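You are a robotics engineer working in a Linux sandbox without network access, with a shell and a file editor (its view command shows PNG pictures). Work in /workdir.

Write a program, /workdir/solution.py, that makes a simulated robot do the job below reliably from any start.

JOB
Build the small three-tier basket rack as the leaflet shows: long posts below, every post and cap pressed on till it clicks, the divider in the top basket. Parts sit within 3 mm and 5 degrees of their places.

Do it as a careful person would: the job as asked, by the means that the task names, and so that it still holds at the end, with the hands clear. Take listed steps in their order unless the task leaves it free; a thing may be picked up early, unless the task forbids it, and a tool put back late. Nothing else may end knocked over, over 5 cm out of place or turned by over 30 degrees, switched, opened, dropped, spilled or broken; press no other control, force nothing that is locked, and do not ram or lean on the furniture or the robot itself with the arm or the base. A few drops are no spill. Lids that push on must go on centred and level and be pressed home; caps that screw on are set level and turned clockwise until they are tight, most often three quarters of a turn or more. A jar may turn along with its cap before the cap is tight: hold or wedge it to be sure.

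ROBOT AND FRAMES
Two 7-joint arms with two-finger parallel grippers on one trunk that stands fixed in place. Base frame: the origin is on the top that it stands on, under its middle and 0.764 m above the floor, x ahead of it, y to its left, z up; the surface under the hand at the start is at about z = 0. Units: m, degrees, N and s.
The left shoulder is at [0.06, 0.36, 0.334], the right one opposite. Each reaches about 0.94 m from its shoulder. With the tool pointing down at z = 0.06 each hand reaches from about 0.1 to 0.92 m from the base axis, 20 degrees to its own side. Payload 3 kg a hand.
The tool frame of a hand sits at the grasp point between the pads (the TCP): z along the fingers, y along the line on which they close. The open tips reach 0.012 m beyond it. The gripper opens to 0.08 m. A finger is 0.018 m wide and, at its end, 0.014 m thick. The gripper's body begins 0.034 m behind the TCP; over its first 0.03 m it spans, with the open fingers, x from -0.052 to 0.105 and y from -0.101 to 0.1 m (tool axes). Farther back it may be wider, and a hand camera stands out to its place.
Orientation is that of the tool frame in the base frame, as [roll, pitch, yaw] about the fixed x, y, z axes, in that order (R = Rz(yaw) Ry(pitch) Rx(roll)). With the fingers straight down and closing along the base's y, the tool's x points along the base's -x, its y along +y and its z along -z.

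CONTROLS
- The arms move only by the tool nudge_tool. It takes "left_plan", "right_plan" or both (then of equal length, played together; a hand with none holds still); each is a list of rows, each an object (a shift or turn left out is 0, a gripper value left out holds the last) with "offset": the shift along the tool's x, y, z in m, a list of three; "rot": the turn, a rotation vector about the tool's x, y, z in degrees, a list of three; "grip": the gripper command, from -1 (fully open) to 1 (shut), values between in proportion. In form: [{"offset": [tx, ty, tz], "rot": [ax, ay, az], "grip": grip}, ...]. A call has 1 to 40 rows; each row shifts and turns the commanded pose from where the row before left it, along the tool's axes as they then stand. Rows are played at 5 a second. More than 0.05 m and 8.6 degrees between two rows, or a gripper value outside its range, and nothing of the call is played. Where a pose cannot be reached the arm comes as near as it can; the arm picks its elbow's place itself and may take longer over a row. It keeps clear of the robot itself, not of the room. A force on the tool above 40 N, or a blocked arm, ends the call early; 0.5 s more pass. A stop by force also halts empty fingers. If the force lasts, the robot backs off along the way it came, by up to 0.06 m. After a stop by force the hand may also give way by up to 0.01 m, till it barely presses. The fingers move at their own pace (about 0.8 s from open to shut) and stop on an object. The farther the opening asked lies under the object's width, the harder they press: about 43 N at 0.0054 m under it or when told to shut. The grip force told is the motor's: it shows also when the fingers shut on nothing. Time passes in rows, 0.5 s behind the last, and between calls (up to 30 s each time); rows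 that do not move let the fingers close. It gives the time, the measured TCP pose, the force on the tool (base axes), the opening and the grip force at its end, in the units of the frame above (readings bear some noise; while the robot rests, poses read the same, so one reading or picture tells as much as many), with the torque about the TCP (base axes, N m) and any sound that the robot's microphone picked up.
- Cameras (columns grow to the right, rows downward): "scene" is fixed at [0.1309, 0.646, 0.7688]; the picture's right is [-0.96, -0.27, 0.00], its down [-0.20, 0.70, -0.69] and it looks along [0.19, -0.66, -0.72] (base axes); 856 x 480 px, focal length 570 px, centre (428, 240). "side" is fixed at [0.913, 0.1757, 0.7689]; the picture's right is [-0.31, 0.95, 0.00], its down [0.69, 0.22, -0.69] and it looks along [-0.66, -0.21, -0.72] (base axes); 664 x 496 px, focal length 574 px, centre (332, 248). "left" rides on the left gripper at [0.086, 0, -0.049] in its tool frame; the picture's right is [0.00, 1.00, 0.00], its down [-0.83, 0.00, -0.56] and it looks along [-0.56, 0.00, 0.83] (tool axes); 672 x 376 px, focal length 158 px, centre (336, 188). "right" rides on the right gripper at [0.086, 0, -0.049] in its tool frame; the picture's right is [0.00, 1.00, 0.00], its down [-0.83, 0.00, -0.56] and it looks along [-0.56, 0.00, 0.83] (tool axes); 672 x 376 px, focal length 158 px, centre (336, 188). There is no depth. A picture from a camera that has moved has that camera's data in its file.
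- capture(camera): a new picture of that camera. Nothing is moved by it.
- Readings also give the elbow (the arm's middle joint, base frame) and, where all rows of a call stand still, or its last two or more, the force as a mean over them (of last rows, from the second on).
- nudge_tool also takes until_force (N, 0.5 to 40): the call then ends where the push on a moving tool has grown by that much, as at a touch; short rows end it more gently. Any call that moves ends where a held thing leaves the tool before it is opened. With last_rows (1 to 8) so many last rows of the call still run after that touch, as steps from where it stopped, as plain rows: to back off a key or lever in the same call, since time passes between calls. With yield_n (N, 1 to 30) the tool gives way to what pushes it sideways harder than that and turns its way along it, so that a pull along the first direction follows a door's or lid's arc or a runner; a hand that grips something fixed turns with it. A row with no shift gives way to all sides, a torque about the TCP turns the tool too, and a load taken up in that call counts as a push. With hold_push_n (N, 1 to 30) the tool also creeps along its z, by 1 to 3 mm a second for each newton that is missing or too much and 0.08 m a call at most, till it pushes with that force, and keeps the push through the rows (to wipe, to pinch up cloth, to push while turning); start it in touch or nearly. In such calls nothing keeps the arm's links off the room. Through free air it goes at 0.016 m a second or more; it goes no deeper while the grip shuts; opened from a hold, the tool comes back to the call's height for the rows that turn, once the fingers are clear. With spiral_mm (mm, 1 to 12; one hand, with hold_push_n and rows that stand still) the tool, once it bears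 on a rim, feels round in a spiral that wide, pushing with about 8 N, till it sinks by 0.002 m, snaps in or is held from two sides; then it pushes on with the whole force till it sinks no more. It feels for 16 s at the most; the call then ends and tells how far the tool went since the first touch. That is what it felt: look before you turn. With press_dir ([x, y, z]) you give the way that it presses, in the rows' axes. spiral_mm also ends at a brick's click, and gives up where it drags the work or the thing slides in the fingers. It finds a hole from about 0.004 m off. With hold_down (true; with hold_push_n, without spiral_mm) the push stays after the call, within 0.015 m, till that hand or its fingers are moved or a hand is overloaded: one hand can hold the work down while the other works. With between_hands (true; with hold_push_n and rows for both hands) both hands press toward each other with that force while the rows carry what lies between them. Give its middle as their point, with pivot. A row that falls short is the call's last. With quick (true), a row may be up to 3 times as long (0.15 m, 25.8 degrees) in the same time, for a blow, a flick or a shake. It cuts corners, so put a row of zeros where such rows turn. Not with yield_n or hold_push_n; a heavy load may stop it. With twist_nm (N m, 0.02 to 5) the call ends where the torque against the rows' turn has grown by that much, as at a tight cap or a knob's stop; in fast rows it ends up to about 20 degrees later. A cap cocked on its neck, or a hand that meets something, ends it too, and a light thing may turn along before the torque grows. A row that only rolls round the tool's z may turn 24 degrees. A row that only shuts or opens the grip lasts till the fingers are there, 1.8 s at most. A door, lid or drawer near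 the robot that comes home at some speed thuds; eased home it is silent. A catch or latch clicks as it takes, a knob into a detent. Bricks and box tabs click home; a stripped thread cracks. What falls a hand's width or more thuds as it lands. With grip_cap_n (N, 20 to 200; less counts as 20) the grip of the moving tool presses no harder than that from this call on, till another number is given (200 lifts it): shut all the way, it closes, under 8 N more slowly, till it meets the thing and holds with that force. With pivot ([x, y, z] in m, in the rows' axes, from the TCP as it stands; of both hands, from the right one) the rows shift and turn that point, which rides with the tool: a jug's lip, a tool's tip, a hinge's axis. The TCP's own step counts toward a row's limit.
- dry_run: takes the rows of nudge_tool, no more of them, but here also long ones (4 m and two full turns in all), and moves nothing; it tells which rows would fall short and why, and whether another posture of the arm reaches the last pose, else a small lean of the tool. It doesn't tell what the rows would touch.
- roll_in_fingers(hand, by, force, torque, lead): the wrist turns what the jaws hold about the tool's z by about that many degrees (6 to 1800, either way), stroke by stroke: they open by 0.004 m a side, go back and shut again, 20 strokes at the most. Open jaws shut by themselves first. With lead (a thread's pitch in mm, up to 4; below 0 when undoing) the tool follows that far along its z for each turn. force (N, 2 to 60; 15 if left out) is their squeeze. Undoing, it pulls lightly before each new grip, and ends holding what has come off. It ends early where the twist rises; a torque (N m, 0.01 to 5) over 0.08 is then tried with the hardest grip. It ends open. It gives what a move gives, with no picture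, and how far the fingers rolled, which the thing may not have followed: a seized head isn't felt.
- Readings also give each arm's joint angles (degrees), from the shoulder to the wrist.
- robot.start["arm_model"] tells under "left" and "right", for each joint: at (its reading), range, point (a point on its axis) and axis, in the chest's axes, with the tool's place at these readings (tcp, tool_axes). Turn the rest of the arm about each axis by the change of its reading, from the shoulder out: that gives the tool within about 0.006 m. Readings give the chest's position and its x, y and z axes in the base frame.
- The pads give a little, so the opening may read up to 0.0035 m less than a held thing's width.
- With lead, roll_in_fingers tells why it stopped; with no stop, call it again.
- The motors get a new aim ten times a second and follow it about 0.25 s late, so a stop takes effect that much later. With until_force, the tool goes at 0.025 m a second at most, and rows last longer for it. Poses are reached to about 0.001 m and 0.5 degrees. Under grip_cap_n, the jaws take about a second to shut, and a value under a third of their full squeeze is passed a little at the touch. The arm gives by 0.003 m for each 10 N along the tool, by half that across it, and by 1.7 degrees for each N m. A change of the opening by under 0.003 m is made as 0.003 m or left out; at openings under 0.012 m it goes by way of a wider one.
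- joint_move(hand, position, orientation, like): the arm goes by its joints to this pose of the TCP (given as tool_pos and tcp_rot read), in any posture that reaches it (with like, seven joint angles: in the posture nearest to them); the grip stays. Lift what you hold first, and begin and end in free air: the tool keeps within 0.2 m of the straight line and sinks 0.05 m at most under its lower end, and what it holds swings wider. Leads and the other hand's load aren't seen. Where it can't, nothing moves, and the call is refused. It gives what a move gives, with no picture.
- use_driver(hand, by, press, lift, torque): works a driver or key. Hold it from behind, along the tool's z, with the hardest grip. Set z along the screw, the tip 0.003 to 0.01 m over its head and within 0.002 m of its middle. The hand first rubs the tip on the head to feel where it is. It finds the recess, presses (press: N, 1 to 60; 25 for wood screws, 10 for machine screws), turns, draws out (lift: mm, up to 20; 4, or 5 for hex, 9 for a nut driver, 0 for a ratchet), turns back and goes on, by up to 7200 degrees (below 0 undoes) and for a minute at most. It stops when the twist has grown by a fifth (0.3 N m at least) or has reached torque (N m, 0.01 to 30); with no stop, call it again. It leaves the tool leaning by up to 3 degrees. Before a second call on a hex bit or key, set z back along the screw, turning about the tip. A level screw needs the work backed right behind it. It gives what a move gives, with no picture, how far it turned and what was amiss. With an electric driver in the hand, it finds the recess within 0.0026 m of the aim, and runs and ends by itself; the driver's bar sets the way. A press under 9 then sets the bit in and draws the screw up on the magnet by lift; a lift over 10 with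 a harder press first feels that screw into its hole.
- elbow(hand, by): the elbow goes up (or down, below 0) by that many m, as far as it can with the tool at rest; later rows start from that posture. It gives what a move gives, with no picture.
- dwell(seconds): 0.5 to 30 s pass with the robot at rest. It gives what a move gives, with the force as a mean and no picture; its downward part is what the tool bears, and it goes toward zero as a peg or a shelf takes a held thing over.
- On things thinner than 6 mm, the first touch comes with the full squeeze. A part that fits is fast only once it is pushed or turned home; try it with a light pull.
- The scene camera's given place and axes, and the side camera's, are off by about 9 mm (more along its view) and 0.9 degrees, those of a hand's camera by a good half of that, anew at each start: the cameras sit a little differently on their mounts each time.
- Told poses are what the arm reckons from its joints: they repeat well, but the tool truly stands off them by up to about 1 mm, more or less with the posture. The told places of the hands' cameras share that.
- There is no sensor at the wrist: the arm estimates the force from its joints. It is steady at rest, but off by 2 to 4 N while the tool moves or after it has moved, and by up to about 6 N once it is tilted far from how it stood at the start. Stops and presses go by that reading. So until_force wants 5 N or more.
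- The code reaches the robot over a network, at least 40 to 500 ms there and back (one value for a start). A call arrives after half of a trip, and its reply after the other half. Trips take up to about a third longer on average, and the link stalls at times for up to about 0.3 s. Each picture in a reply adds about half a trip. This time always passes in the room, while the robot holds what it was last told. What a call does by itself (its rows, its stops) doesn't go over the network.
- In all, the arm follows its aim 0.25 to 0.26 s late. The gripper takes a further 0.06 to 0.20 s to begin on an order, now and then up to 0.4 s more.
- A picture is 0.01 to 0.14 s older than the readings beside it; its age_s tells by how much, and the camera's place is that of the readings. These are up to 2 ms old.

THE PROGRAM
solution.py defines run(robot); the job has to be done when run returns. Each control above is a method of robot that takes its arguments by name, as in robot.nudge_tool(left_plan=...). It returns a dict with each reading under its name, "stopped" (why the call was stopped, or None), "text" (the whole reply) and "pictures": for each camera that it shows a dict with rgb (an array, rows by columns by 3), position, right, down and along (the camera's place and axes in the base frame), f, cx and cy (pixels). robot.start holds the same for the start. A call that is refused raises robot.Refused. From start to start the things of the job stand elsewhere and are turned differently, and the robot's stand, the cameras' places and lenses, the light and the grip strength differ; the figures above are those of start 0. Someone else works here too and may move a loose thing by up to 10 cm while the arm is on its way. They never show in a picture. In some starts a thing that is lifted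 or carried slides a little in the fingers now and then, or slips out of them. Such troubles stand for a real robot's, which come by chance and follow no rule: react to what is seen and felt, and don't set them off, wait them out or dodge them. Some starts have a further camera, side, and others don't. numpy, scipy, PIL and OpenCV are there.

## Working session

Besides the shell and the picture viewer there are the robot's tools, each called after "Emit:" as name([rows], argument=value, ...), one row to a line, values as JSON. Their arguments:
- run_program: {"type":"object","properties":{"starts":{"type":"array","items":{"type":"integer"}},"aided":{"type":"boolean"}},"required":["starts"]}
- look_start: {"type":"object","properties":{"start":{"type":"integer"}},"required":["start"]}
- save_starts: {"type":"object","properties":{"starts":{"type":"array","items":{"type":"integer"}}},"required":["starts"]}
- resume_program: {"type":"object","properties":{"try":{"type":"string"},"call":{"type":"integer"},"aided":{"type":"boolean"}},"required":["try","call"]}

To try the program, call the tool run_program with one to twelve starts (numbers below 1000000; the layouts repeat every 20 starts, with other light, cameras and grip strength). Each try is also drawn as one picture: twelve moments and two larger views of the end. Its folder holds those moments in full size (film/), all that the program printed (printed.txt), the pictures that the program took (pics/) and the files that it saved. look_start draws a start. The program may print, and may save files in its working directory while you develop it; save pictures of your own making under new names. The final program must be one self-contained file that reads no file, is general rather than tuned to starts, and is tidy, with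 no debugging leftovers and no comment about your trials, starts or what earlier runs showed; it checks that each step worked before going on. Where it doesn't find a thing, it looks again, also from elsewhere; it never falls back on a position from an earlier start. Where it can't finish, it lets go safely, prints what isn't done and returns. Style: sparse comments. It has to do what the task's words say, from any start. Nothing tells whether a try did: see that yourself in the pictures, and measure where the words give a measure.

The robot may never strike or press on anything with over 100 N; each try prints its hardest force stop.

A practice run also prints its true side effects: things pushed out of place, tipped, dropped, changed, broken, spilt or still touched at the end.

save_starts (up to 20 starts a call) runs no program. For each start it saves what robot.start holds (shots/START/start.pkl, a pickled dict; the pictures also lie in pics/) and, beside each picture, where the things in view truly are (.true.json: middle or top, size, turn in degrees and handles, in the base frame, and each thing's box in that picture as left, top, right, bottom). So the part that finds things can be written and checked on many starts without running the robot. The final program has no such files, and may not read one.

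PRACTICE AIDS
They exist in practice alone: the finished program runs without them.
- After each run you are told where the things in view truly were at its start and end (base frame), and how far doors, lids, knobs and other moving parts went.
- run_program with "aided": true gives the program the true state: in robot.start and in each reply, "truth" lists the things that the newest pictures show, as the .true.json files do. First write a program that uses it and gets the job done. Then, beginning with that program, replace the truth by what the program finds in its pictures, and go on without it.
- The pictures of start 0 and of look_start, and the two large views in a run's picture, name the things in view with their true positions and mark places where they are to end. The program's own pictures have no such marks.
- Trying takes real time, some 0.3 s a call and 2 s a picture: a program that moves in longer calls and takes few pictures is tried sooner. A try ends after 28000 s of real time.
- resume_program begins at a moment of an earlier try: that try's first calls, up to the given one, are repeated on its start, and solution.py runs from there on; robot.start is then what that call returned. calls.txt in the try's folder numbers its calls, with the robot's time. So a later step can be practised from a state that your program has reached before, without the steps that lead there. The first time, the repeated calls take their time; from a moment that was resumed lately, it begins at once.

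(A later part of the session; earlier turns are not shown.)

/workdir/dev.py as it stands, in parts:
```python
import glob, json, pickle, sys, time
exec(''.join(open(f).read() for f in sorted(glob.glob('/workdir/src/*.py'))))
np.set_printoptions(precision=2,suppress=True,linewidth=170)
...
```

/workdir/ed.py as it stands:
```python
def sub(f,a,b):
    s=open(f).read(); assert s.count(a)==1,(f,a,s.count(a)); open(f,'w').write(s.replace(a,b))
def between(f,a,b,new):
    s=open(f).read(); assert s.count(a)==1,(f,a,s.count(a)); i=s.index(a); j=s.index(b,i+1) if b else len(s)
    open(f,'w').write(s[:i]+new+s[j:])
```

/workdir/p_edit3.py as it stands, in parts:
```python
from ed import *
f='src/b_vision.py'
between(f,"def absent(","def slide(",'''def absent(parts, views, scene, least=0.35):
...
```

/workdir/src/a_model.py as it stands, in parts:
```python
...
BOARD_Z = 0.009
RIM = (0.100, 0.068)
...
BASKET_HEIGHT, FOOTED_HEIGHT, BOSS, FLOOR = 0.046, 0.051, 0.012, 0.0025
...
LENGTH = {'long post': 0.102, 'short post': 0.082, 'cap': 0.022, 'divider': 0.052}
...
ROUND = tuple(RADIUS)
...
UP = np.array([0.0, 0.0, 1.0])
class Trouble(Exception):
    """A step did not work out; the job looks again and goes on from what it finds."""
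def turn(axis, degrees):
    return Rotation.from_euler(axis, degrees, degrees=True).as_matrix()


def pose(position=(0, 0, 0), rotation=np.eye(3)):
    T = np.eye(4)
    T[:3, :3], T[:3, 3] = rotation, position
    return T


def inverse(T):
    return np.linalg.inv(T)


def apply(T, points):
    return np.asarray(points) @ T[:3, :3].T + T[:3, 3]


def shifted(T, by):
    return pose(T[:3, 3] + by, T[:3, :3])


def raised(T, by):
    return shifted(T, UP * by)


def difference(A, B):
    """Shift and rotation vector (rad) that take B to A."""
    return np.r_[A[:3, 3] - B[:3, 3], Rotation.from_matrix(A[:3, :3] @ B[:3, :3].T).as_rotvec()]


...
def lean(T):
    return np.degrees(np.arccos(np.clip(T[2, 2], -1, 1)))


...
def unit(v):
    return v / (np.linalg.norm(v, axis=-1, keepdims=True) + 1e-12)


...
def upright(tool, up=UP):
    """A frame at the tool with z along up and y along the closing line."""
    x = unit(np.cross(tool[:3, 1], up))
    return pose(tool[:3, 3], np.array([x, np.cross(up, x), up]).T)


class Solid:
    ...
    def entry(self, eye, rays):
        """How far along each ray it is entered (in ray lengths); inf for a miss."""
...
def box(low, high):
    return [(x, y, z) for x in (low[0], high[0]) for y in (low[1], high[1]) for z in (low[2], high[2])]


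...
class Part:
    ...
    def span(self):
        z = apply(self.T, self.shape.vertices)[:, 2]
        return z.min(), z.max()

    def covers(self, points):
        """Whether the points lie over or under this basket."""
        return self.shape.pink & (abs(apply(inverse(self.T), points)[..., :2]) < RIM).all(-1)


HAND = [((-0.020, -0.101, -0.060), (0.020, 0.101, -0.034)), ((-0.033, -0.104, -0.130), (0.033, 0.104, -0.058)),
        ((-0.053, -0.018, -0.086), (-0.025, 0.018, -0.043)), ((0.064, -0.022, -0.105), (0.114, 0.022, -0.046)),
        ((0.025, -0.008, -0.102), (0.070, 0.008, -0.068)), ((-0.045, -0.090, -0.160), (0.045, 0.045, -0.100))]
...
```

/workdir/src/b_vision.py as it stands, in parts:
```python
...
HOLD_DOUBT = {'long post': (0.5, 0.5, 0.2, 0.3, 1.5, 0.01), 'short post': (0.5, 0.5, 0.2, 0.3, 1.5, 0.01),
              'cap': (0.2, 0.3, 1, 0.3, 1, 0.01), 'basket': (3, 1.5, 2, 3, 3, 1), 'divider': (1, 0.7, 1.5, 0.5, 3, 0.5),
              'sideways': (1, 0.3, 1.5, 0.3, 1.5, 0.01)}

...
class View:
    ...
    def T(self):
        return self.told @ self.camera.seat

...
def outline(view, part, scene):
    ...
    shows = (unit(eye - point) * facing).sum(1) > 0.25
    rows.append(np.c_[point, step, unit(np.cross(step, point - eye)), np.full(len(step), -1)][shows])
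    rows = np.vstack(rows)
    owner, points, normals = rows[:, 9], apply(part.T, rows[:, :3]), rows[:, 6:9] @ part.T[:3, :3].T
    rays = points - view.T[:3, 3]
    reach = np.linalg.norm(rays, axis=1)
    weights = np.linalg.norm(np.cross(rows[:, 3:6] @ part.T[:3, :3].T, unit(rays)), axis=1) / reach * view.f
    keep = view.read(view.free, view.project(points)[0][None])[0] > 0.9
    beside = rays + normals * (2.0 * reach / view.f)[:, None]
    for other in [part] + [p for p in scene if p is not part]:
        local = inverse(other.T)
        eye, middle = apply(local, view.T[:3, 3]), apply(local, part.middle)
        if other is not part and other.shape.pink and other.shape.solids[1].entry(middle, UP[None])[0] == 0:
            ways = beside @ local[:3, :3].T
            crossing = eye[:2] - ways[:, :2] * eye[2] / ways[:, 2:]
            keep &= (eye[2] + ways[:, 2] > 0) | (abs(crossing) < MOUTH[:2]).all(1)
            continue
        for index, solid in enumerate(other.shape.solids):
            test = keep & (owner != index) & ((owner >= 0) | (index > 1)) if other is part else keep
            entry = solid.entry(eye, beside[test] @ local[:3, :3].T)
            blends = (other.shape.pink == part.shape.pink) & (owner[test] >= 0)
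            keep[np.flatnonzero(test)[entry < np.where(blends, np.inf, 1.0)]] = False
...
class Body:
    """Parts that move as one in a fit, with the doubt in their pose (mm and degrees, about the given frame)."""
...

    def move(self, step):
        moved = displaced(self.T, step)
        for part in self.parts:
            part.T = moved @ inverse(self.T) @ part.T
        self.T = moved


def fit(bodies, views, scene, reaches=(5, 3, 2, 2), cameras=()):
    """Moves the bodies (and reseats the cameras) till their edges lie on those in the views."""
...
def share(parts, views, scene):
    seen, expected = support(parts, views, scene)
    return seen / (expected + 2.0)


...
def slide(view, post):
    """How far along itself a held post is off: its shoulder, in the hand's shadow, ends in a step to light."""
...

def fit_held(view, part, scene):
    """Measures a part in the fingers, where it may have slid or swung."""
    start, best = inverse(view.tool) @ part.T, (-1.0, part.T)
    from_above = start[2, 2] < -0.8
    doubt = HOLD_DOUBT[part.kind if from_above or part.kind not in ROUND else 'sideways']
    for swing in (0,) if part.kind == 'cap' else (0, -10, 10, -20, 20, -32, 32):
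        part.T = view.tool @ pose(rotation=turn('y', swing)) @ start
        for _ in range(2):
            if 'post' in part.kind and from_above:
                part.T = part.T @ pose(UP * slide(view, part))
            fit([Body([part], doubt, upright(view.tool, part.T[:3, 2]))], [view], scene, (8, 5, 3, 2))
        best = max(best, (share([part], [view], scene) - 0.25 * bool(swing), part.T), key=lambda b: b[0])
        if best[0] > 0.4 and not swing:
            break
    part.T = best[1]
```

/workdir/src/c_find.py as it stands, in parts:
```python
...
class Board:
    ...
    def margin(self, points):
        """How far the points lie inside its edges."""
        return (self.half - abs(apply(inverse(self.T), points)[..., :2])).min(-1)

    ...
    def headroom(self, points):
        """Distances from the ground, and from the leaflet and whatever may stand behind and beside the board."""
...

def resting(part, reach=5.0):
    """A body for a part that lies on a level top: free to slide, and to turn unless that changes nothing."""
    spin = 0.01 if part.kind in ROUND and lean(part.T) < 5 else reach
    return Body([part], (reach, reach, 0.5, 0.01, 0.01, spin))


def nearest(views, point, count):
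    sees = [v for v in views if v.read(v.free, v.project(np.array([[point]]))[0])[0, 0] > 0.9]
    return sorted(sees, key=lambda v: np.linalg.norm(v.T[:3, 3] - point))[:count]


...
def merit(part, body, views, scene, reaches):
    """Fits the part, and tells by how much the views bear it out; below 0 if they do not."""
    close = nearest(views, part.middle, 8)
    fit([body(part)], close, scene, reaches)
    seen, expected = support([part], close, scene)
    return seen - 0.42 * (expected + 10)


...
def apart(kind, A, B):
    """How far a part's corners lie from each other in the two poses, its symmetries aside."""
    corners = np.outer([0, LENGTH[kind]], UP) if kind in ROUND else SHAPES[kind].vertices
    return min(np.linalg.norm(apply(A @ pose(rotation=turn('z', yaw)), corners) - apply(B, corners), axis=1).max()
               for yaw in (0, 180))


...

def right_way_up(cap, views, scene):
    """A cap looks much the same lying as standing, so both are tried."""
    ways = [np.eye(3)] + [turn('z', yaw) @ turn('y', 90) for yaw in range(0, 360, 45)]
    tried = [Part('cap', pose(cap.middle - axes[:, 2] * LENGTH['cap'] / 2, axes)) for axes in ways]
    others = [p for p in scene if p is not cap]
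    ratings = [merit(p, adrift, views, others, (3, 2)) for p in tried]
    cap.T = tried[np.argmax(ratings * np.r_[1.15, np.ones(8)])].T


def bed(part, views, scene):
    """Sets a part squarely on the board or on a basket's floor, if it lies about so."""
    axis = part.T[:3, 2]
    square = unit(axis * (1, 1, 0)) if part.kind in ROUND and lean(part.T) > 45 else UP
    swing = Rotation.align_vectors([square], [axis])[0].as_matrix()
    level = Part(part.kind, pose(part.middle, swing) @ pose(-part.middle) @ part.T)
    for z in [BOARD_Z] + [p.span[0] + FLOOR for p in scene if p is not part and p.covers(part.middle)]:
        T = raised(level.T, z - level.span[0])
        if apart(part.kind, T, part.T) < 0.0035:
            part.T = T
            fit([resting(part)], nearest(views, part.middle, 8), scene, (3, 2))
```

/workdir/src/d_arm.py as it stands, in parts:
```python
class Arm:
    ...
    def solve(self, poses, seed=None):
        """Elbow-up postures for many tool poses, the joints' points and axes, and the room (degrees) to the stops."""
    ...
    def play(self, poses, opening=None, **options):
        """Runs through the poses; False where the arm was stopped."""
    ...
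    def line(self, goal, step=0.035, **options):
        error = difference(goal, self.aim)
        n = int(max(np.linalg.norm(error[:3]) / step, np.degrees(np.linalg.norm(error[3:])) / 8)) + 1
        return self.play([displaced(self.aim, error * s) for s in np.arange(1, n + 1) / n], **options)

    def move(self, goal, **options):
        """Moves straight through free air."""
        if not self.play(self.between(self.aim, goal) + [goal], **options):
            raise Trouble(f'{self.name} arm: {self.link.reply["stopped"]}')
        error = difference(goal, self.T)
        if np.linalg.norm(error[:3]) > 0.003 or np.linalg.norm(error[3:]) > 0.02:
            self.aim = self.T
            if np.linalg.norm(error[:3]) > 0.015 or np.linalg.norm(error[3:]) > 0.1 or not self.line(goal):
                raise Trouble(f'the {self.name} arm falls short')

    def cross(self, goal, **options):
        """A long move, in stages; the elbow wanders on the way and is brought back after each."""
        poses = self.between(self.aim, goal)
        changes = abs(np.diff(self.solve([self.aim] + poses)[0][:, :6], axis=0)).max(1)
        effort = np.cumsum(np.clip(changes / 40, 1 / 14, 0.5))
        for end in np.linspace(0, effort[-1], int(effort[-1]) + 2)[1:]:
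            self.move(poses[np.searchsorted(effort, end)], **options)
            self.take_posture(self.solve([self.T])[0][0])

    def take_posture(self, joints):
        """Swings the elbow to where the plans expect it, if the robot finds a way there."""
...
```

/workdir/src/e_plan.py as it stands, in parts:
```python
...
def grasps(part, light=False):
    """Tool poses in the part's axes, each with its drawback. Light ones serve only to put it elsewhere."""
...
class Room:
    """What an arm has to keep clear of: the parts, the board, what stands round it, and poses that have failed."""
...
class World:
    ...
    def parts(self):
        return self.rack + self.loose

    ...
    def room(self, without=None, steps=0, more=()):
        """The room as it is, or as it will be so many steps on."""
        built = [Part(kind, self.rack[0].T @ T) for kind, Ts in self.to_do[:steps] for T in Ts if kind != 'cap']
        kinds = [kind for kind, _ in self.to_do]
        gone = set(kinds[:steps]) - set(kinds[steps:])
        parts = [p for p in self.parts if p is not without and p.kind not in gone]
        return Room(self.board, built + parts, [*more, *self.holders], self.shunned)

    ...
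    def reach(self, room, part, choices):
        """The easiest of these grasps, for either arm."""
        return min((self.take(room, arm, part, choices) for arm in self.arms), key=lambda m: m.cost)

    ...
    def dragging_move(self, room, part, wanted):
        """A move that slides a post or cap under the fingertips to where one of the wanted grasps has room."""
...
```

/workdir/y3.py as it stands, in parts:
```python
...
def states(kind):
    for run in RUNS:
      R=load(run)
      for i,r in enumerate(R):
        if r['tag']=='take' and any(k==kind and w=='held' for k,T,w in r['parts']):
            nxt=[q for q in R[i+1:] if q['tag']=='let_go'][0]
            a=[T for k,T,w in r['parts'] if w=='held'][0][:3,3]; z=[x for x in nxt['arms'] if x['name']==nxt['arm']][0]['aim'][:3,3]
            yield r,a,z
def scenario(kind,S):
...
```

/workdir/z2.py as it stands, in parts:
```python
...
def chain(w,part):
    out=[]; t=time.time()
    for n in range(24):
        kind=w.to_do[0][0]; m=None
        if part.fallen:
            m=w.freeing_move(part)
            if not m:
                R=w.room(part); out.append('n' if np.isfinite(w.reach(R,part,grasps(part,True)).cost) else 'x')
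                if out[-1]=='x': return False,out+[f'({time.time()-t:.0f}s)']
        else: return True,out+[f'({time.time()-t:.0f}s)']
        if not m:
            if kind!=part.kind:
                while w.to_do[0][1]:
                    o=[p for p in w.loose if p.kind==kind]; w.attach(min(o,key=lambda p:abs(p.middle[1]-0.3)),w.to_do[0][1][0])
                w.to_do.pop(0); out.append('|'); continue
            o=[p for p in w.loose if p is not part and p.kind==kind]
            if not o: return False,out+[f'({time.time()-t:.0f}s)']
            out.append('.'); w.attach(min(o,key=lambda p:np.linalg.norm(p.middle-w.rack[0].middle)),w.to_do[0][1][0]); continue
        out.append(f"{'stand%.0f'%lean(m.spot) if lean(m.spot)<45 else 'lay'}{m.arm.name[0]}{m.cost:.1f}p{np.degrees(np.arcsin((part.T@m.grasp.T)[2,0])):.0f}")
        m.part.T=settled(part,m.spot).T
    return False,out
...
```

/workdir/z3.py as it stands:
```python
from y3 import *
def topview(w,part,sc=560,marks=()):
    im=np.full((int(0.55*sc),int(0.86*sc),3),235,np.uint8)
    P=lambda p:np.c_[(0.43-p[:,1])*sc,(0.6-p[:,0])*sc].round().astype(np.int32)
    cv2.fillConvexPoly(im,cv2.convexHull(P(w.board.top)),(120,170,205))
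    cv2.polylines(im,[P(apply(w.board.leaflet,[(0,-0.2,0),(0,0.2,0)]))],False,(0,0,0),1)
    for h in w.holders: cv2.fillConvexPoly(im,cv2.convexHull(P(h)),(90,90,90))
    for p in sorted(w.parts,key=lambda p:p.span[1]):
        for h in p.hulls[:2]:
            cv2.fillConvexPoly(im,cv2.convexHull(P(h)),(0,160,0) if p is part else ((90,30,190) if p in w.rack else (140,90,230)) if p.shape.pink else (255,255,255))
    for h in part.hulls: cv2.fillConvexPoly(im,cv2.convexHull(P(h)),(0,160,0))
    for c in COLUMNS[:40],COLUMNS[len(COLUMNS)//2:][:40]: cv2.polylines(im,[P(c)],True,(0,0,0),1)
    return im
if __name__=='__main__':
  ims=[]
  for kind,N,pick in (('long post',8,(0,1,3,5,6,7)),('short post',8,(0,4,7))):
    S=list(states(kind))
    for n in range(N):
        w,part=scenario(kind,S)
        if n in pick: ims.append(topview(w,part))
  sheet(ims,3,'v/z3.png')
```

```bash
cd /workdir; for s in 0 1 2 3 4 5 6 7 8 9 10 11; do grep -A60 '^drag' runs/022_start$s/log.txt | grep -E '^drag|truth|TROUBLE in (drag|check)' | cut -c1-260 | awk -v s=$s '/^drag/{n=3; print "-- " s; print; next} n>0{print; n--}'; done
```

```text
-- 0
drag cap [486.2  27.4  19.2] left cost 1.5 yaw -165 pitch 15 lean 90 open 0 spot [466.4   6.2  19.2] lean 90
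  truth est [486.2  27.4  19.2] axis [-0.68 -0.73  0.  ] true [485.  26.  20.] {'yaw': -146.0, 'tilt': 159}
TROUBLE in drag: the cap lies otherwise than it seemed
-- 0
drag long post [290.8 134.3  17.4] right cost 2.1 yaw 90 pitch 0 lean 90 open 0 spot [191.2 183.2  17.4] lean 90
  truth est [290.8 134.3  17.4] axis [ 0.9  -0.44 -0.  ] true [290. 134.  17.] {'yaw': 64.0, 'tilt': 90}
  truth est [244.7 156.2  17.8] axis [ 0.89 -0.46  0.  ] true [269. 143.  17.] {'yaw': 63.0, 'tilt': 90}
  truth est [246.2 155.   17.8] axis [ 0.89 -0.46  0.  ] true [269. 143.  17.] {'yaw': 63.0, 'tilt': 90}
-- 1
drag long post [211.  178.4  17.8] left cost 2.9 yaw -105 pitch 45 lean 90 open 0 spot [212.8 167.5  17.8] lean 90
  truth est [210.8 178.3  17.8] axis [-0.16  0.99 -0.  ] true [211. 178.  17.] {'yaw': 9.0, 'tilt': 90}
  truth est [209.6 181.7  18.5] axis [-0.16  0.99  0.  ] true [210. 181.  17.] {'yaw': 9.0, 'tilt': 90}
  truth est [209.9 181.   17.2] axis [-0.16  0.99  0.  ] true [210. 181.  17.] {'yaw': 9.0, 'tilt': 90}
-- 2
drag long post [299.6  46.2  25.4] left cost 0.4 yaw -90 pitch 0 lean 90 open 0 spot [300.2  57.1  25.4] lean 90
  truth est [299.   44.6  25.5] axis [-0.05 -1.    0.  ] true [299.  46.  26.] {'yaw': 177.0, 'tilt': 90}
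  truth est [300.   40.4  26.3] axis [-0.05 -1.    0.  ] true [300.  41.  25.] {'yaw': 177.0, 'tilt': 90}
  truth est [300.7  41.5  25.8] axis [-0.05 -1.    0.  ] true [300.  41.  25.] {'yaw': 177.0, 'tilt': 90}
-- 3
drag long post [347.6 193.1  17.8] left cost 1.1 yaw 30 pitch 30 lean 90 open 0 spot [339.2 200.2  17.8] lean 90
  truth est [348.7 193.   17.6] axis [ 0.77 -0.64  0.  ] true [348. 193.  17.] {'yaw': 50.0, 'tilt': 90}
  truth est [375.1 169.7  17.4] axis [ 0.71 -0.7  -0.  ] true [350. 194.  17.] {'yaw': 42.0, 'tilt': 90}
  truth est [371.5 172.5  17.4] axis [ 0.71 -0.71 -0.  ] true [350. 194.  17.] {'yaw': 42.0, 'tilt': 90}
-- 4
drag long post [302.   42.   26.3] left cost 0.3 yaw -90 pitch -0 lean 90 open 0 spot [302.6  53.   26.3] lean 90
  truth est [303.1  41.9  26.3] axis [-0.05 -1.   -0.  ] true [302.  41.  26.] {'yaw': 177.0, 'tilt': 90}
  truth est [301.1   5.2  25.3] axis [-0.05 -1.   -0.  ] true [301.   5.  26.] {'yaw': 177.0, 'tilt': 90}
  truth est [300.5   7.3  25. ] axis [-0.06 -1.    0.  ] true [301.   5.  26.] {'yaw': 177.0, 'tilt': 90}
-- 7
drag long post [391.4 157.9  20.4] left cost 0.7 yaw -75 pitch -0 lean 90 open 0 spot [387.6 147.6  20.4] lean 90
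  truth est [390.7 157.4  20.4] axis [ 0.35  0.94 -0.  ] true [391. 157.  20.] {'yaw': -20.0, 'tilt': 90}
  truth est [404.4 195.2  21.4] axis [0.34 0.94 0.  ] true [405. 194.  20.] {'yaw': -20.0, 'tilt': 90}
  truth est [404.4 194.9  20.6] axis [0.34 0.94 0.  ] true [405. 194.  20.] {'yaw': -20.0, 'tilt': 90}
-- 8
drag cap [450.4  32.3  19.3] left cost 0.4 yaw -150 pitch 0 lean 90 open 0 spot [456.5  60.7  19.3] lean 90
  truth est [451.9  32.5  19.3] axis [0.24 0.97 0.  ] true [451.  31.  18.] {'yaw': -14.0, 'tilt': 90}
TROUBLE in check_lie: the cap does not rest where it was left
  truth est [460.2  71.8  18.5] axis [-0.71 -0.71 -0.  ] true [453.  38.  20.] {'yaw': -11.0, 'tilt': 128}
-- 8
drag cap [452.5  38.9  19.7] left cost 0.3 yaw -30 pitch -0 lean 78 open 0 spot [450.8  68.1  17.4] lean 78
  truth est [452.   39.8  19.7] axis [-0.18  0.96  0.21] true [453.  38.  20.] {'yaw': -11.0, 'tilt': 128}
TROUBLE in check_lie: the cap does not rest where it was left
  truth est [449.   79.3  18.5] axis [-0.71 -0.71 -0.  ] true [453.  48.  20.] {'yaw': -13.0, 'tilt': 180}
-- 9
drag long post [325.7 -13.6  25.4] left cost 0.4 yaw -90 pitch 0 lean 90 open 0 spot [330.3  -3.6  25.4] lean 90
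  truth est [325.3 -14.1  25.6] axis [-0.42 -0.91  0.  ] true [326. -14.  26.] {'yaw': 155.0, 'tilt': 90}
  truth est [311.8 -42.6  26.2] axis [-0.42 -0.91 -0.  ] true [313. -43.  26.] {'yaw': 155.0, 'tilt': 90}
  truth est [312.3 -43.4  26.1] axis [-0.41 -0.91 -0.  ] true [313. -43.  26.] {'yaw': 155.0, 'tilt': 90}
```

```bash
cd /workdir; cat > z7.py <<'EOF'
from z3 import *
import time
def graspable(w,part,G,parts=None):
    R=w.room(part) if parts is None else Room(w.board,[p for p in parts if p is not part],w.holders)
    return np.isfinite(w.reach(R,part,G).cost)
def shift_ok(w,part,G,group):
    rest_=[p for p in w.parts if p not in group]
    if not graspable(w,part,G,rest_): return None
    others=Room(w.board,rest_,w.holders); sk=np.vstack([apply(p.T,p.shape.skin) for p in group])[::2]
    base=min(group,key=lambda p:p.span[0]); foot=apply(base.T,box((-0.085,-0.053,0),(0.085,0.053,0)))
    if not base.shape.pink: return 'far'
    top=max((p for p in group if p.shape.pink),key=lambda p:p.T[2,3])
    tk=w.reach(w.room(top),top,grasps(top))
    n=0
    for d in (0.03,0.05,0.07,0.09,0.12):
        for yaw in range(0,360,20):
            s=turn('z',yaw)[:,0]*d
            if others.tree.query(sk+s,distance_upper_bound=0.01)[0].min()<0.004 or w.board.margin(foot+s).min()<-0.005 or (w.board.headroom(sk+s)[1].min()<0.005): continue
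            if any(Part(base.kind,shifted(base.T,s)).covers(p.middle) for p in rest_): continue
            n+=1
            if graspable(w,part,G,rest_+[Part(p.kind,shifted(p.T,s)) for p in group]): return f'{d}' + ('' if np.isfinite(tk.cost) else '(nograsp)')
    return f'noroom{n}'
for kind in sys.argv[3:]:
    kind=kind.replace('_',' '); S=list(states(kind)); k=0
    for n in range(int(sys.argv[2])):
        w,part=scenario(kind,S); G=grasps(part,True); t=time.time()
        if graspable(w,part,G): continue
        k+=1; out=[]
        m=w.dragging_move(w.room(part),part,G)
        if m: out.append('drag p%.0f'%np.degrees(np.arcsin((part.T@m.grasp.T)[2,0])))
        near=[p for p in w.loose if p is not part and np.linalg.norm((p.middle-part.middle)[:2])<(0.22 if p.shape.pink else 0.14)]
        for group in [w.rack]+[[p] for p in near]:
            r=shift_ok(w,part,G,group)
            if r: out.append(f'{group[0].kind}:{r}')
        if not out and graspable(w,part,G,w.rack): out.append('several loose')
        print(kind,len(w.rack),(part.middle*1000).round(),out,f'{time.time()-t:.0f}s',flush=True)
    print(kind,k,'of',sys.argv[2])
EOF
export OMP_NUM_THREADS=1 OPENBLAS_NUM_THREADS=1; (timeout 560 python3 z7.py 1 60 cap short_post > z2a.txt 2>&1 &) ; timeout 560 python3 z7.py 2 30 long_post > z2b.txt 2>&1; sleep 5; cat z2a.txt z2b.txt
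```

```text
Traceback (most recent call last):
  File "/workdir/z7.py", line 33, in <module>
    r=shift_ok(w,part,G,group)
  File "/workdir/z7.py", line 13, in shift_ok
    tk=w.reach(w.room(top),top,grasps(top))
                               ~~~~~~^^^^^
  File "<string>", line 984, in grasps
KeyError: 'footed basket'
```

```bash
cd /workdir; cat z2a.txt; sed -i "s/tk=w.reach(w.room(top),top,grasps(top))/tk=w.reach(w.room(top),top,grasps(Part('basket',top.T)))/" z7.py; pkill -f z7.py; export OMP_NUM_THREADS=1 OPENBLAS_NUM_THREADS=1; (timeout 560 python3 z7.py 1 60 cap short_post > z2a.txt 2>&1 &) ; timeout 560 python3 z7.py 2 30 long_post > z2b.txt 2>&1; sleep 5; cat z2a.txt z2b.txt
```

```text
cap 12 [385. 106.  18.] ['footed basket:0.05'] 41s
cap 13 [204.  16.  18.] ['footed basket:0.03'] 7s
cap 11 [290. 120.  18.] ['footed basket:0.05'] 30s
cap 14 [507. 111.  18.] ['footed basket:0.03'] 3s
cap 13 [398. 108.  18.] ['footed basket:0.03'] 49s
cap 12 [406. -14.  18.] ['drag p-25', 'footed basket:0.03', 'divider:far'] 16s
cap 13 [339. 145.  18.] ['footed basket:0.03'] 12s
long post 1 [300. 181.  17.] ['footed basket:0.03', 'basket:0.03'] 16s
long post 3 [176.  41.  17.] ['footed basket:0.03'] 31s
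long post 2 [182. 277.  17.] ['footed basket:0.03', 'long post:far', 'long post:far'] 23s
long post 2 [288. 263.  17.] ['drag p-12', 'footed basket:0.03', 'basket:0.05', 'long post:far'] 29s
long post 4 [130.  68.  17.] ['footed basket:0.03'] 7s
long post 1 [318.  73.  17.] ['drag p15', 'footed basket:0.03', 'basket:0.03(nograsp)'] 20s
long post 3 [359. 150.  17.] ['footed basket:0.05', 'basket:0.05'] 59s
long post 4 [165.  -8.  17.] ['footed basket:0.03'] 20s
long post 2 [153. 248.  17.] [] 7s
long post 4 [230.  39.  17.] ['footed basket:0.03'] 37s
long post 10 of 30
```

```bash
cd /workdir; python3 lg.py 022 1 | cut -c1-420 | head -30; grep -n "parts" runs/022_start1/log.txt | cut -c1-420 | head -8; python3 - <<'EOF'
from PIL import Image
import glob
ims=[Image.open(glob.glob(f'shots/{s}/pics/*scene.png')[0]).resize((428,240)) for s in range(16)]
W=Image.new('RGB',(428*4,240*4))
for i,m in enumerate(ims): W.paste(m,(428*(i%4),240*(i//4)))
W.save('v/all.png')
EOF
```

```text
== 022_start1
upd missing [] 
#95 take cap L c1.4 put_down  INJECT cap *thud 
#116 TROUBLE in put_down: left arm: the held thing left the tool upd missing [] 
#124 take cap R c3.2 put_down s  lies [('cap', [452, 32, 21], 0)] 
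#154 take long post R c1.8  INJECT long post *thud 
#169 TROUBLE in mount: right arm: the held thing left the tool  adopt long post apart 73.4 [-43.1 207.8 -47.9  14.3   4. ] upd missing [] 
#183 take long post R c1.2 s s ok 
#210 take long post R c2.3  INJECT long post *thud 
#221 TROUBLE in mount: right arm: the held thing left the tool upd missing []  lies [('cap', [452, 31, 22], 0), ('long post', [210, 182, 18], 90)] 
#267 take long post R c5.4  gripped 14.3 as [-51.2  -0.   -0.2  71.4  53.   87.8] 
#295 TROUBLE in mount: the right arm falls short s[0.6, 0.2, 3.1, 0.0, 2.8, -0.2] s[0.1, -0.2, -6.1, -0.1, -6.0, 0.3] s[0.1, -0.1, 4.1, 0.0, 5.1, -0.1] s[0.1, 0.2, -4.3, 0.0, -3.9, -0.1] 
#326 TROUBLE in mount: the right arm falls short put_down 
#328 TROUBLE in put_down: the right arm falls short
end ['  #332 t551 r1']
100:  parts [('basket', [398, -315, 33], 0), ('basket', [408, 190, 33], 0), ('divider', [446, -115, 36], 0), ('long post', [258, 111, 61], 0), ('short post', [255, -218, 51], 0), ('long post', [258, 161, 60], 0), ('cap', [422, 45, 21], 0), ('cap', [481, -65, 21], 0), ('short post', [255, -268, 51], 0), ('cap', [467, 57, 21], 0), ('short post', [254, -318, 50], 0), ('long post', [258, 211, 60], 0), ('long post', [258,
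139:  parts [('basket', [398, -315, 32], 0), ('basket', [408, 190, 33], 0), ('divider', [445, -114, 36], 0), ('long post', [258, 112, 61], 0), ('short post', [254, -218, 51], 0), ('long post', [258, 161, 61], 0), ('cap', [481, -64, 21], 0), ('short post', [254, -268, 51], 0), ('cap', [467, 57, 21], 0), ('short post', [254, -319, 50], 0), ('long post', [258, 212, 60], 0), ('long post', [258, 261, 60], 0), ('short post
216:  parts [('basket', [399, -317, 32], 0), ('basket', [408, 190, 33], 0), ('divider', [446, -115, 36], 0), ('short post', [256, -217, 51], 0), ('long post', [258, 161, 61], 0), ('cap', [481, -65, 21], 0), ('short post', [254, -268, 51], 0), ('cap', [200, 161, 20], 0), ('short post', [254, -319, 50], 0), ('long post', [258, 210, 61], 0), ('long post', [259, 260, 60], 0), ('short post', [254, -368, 51], 0), ('cap', [
283:  parts [('basket', [398, -317, 32], 0), ('basket', [408, 189, 33], 0), ('divider', [445, -114, 36], 0), ('short post', [255, -216, 51], 0), ('cap', [481, -66, 21], 0), ('short post', [254, -268, 51], 0), ('cap', [196, 160, 21], 0), ('short post', [255, -317, 50], 0), ('long post', [258, 211, 61], 0), ('long post', [258, 260, 60], 0), ('short post', [254, -366, 50], 0), ('cap', [510, 79, 21], 0), ('cap', [452, 31
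```

View /workdir/v/all.png

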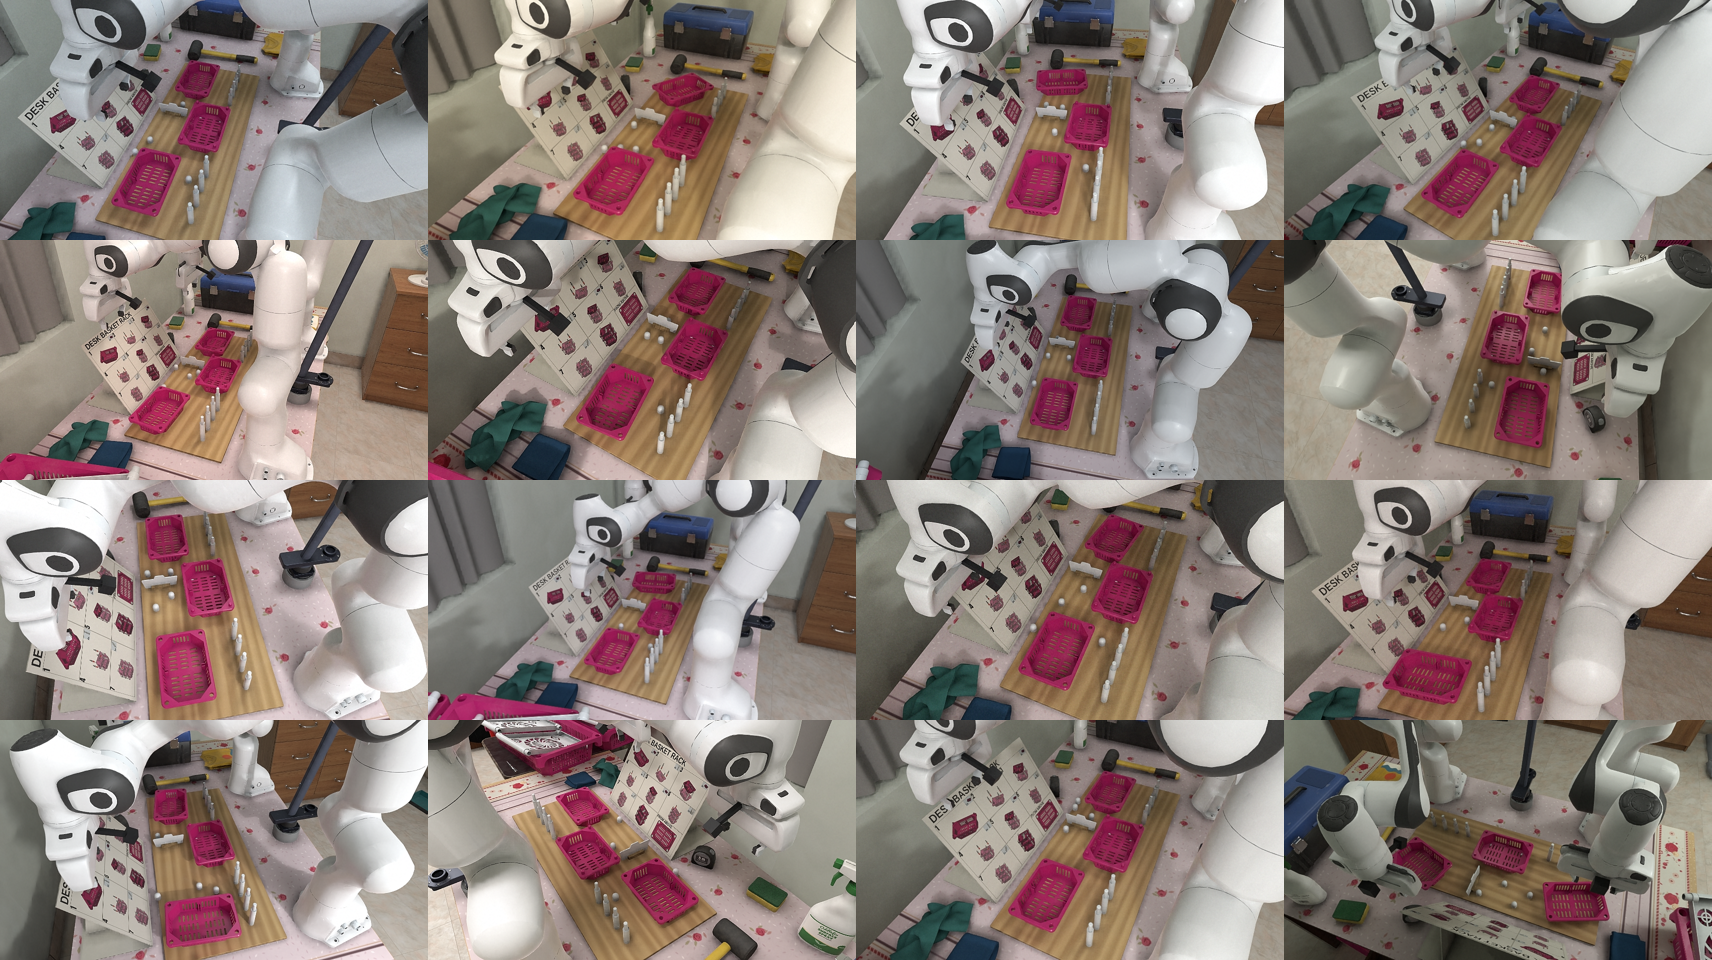

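```bash
cd /workdir; cat > /tmp/e4.py <<'EOF'
import sys; sys.path.insert(0,'/workdir')
from ed import *
a,b,c,d,f,j=('/workdir/src/'+n+'.py' for n in ('a_model','b_vision','c_find','d_arm','e_plan','f_job'))
# model
sub(a,'''        return self.shape.pink & (abs(apply(inverse(self.T), points)[..., :2]) < RIM).all(-1)
''','''        return self.shape.pink & (abs(apply(inverse(self.T), points)[..., :2]) < RIM).all(-1)

    def contains(self, point):
        return self.shape.pink and self.shape.solids[1].entry(apply(inverse(self.T), point), UP[None])[0] == 0
''')
# vision
sub(b,'''        eye, middle = apply(local, view.T[:3, 3]), apply(local, part.middle)
        if other is not part and other.shape.pink and other.shape.solids[1].entry(middle, UP[None])[0] == 0:
''','''        eye = apply(local, view.T[:3, 3])
        if other is not part and other.contains(middle):
''')
sub(b,'''    beside = rays + normals * (2.0 * reach / view.f)[:, None]
''','''    beside, middle = rays + normals * (2.0 * reach / view.f)[:, None], part.middle
''')
sub(b,"'sideways': (1, 0.3, 1.5, 0.3, 1.5, 0.01)}","'sideways': (1, 0.3, 1.5, 0.3, 3, 0.01)}")
between(b,"def fit_held(",None,'''def fit_held(view, part, scene):
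    """Measures a part in the fingers, where it may have slid or swung."""
    start, best = inverse(view.tool) @ part.T, (-1.0, part.T)
    sideways = part.kind in ROUND and start[2, 2] > -0.8
    doubt, handicap, enough = (HOLD_DOUBT['sideways'], 0.04, 0.8) if sideways else (HOLD_DOUBT[part.kind], 0.25, 0.4)
    for swing in (0,) if part.kind == 'cap' else (0, -6, 6, -12, 12, -20, 20, -32, 32):
        part.T = view.tool @ pose(rotation=turn('y', swing)) @ start
        for _ in range(2):
            if 'post' in part.kind and not sideways:
                part.T = part.T @ pose(UP * slide(view, part))
            fit([Body([part], doubt, upright(view.tool, part.T[:3, 2]))], [view], scene, (8, 5, 3, 2))
        best = max(best, (share([part], [view], scene) - handicap * bool(swing), part.T), key=lambda b: b[0])
        if best[0] > enough and not swing:
            break
    part.T = best[1]
''')
# find
between(c,"def resting(","def nearest(",'''def resting(*parts):
    """A body for parts that lie on a level top: free to slide, and to turn unless that changes nothing."""
    spin = 0.01 if parts[0].kind in ROUND and lean(parts[0].T) < 5 else 5
    return Body(parts, (5, 5, 0.5, 0.01, 0.01, spin))


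''')
between(c,"def right_way_up(",None,'''def right_way_up(cap, views, scene):
    """A cap looks much the same standing, lying and resting on its dome, so all are tried."""
    ways = [np.eye(3), turn('y', 180)] + [turn('z', yaw) @ turn('y', tilt) for tilt in (90, 135) for yaw in range(0, 360, 45)]
    tried = [Part('cap', pose(cap.middle - axes[:, 2] * LENGTH['cap'] / 2, axes)) for axes in ways]
    others = [p for p in scene if p is not cap]
    ratings = np.array([merit(p, adrift, views, others, (3, 2)) for p in tried])
    ratings[0] *= 1.15
    cap.T = tried[ratings.argmax()].T


def bed(part, views, scene):
    """Sets a part onto the board, the table or a basket's floor, and squares it if it lies about so."""
    axis = part.T[:3, 2]
    square = unit(axis * (1, 1, 0)) if part.kind in ROUND and lean(part.T) > 45 else UP
    swing = Rotation.align_vectors([square], [axis])[0].as_matrix()
    level = Part(part.kind, pose(part.middle, swing) @ pose(-part.middle) @ part.T)
    floors = [BOARD_Z, 0.0] + [p.span[0] + FLOOR for p in scene if p is not part and p.covers(part.middle)]
    for T in (raised(way.T, z - way.span[0]) for way in (level, part) for z in floors):
        if apart(part.kind, T, part.T) < 0.0035:
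            part.T = T
            return fit([resting(part)], nearest(views, part.middle, 8), scene, (3, 2))
''')
# arm
between(d,"    def move(self","    def cross(",'''    def move(self, goal, **options):
        """Moves straight through free air, and goes back if it cannot get there."""
        start = self.T
        for _ in range(2):
            if not self.play(self.between(self.aim, goal) + [goal], **options):
                raise Trouble(f'{self.name} arm: {self.link.reply["stopped"]}')
            error = difference(goal, self.T)
            miss = max(np.linalg.norm(error[:3]), 0.15 * np.linalg.norm(error[3:]))
            if miss > 0.003:
                self.aim = self.T
            if miss < 0.003 or miss < 0.015 and self.line(goal):
                return
            self.take_posture(self.solve([self.T])[0][0])
        self.play(self.between(self.aim, start))
        self.aim = self.T
        raise Trouble(f'the {self.name} arm falls short')

''')
EOF
python3 /tmp/e4.py; grep -n "resting(" src/*.py; grep -n "falls short\|fell short\|short" runs/022_start1/log.txt | grep -v "short post" | cut -c1-330 | head
```

```text
src/c_find.py:113:def resting(*parts):
src/c_find.py:268:            return fit([resting(part)], nearest(views, part.middle, 8), scene, (3, 2))
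src/f_job.py:139:        fit([resting(b) for b in baskets], views, baskets, (3, 2, 2), cameras)
src/f_job.py:183:            fit([resting(part)], close, world.parts, (4, 2, 2))
src/f_job.py:250:            fit([resting(part)], [view], world.parts, (6, 4, 2, 2))
src/f_job.py:308:        fit([resting(part)], views, self.world.parts, (6, 4, 2, 2))
357:  #295 t490 r5 [240.2  46.9 325.3] F[-2.1 -0.1 -1.1] w14.3   right hand out of reach, approached as far as the arm can: row 3 (row 3: the arm would meet the robot's body; short by 0.005 m and 4.0 degrees)
358:TROUBLE in mount: the right arm falls short
361:  #297 t492 r8 [240.9  46.  344.5] F[-1.9 -0.7 -0.9] w14.3   right hand out of reach, approached as far as the arm can: row 1 (row 1: the arm would meet the robot's body; short by 0.002 m and 4.0 degrees)
364:  #299 t494 r9 [240.9  46.3 364.2] F[-0.5 -0.7 -3.5] w14.3  [ 32   2  63 137 -79 108 -41] right hand out of reach, approached as far as the arm can: row 1 (row 1: the arm would meet the robot's body; short by 0.003 m and 4.0 degrees)
367:  #301 t496 r9 [242.1  46.4 383.1] F[-1.1 -0.7 -2.2] w14.3  [ 32  -1  63 136 -77 106 -44] right hand out of reach, approached as far as the arm can: row 1 (row 1: the arm would meet the robot's body; short by 0.003 m and 4.0 degrees)
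370:  #303 t497 r9 [243.1  45.9 401.7] F[-1.3  0.  -2. ] w14.3  [ 32  -4  62 134 -74 106 -47] right hand out of reach, approached as far as the arm can: row 1 (row 1: the arm would meet the robot's body; short by 0.002 m and 3.0 degrees)
373:  #305 t500 r9 [250.1  45.7 403.9] F[-3.3 -1.   1.1] w14.3  [ 34  13  61 117 -64 125 -43] right hand out of reach, approached as far as the arm can: row 5 (row 5: the arm would meet the other arm; short by 0.005 m and 6.0 degrees)
403:  #326 t534 r4 [245.7  39.1 205.9] F[-1.5 -1.8  1.1] w14.3   right hand out of reach, approached as far as the arm can: row 1 (row 1: the arm would meet the robot's body; short by 0.011 m and 0.0 degrees)
404:TROUBLE in mount: the right arm falls short
408:  #328 t540 r9 [237.1  61.1 238. ] F[-0.8 -2.8  0.5] w14.3  [ 32  44  68 125 -84 132 -22] right hand out of reach, approached as far as the arm can: row 6 (row 6: the arm would meet the robot's body; short by 0.005 m and 6.0 degrees)
```

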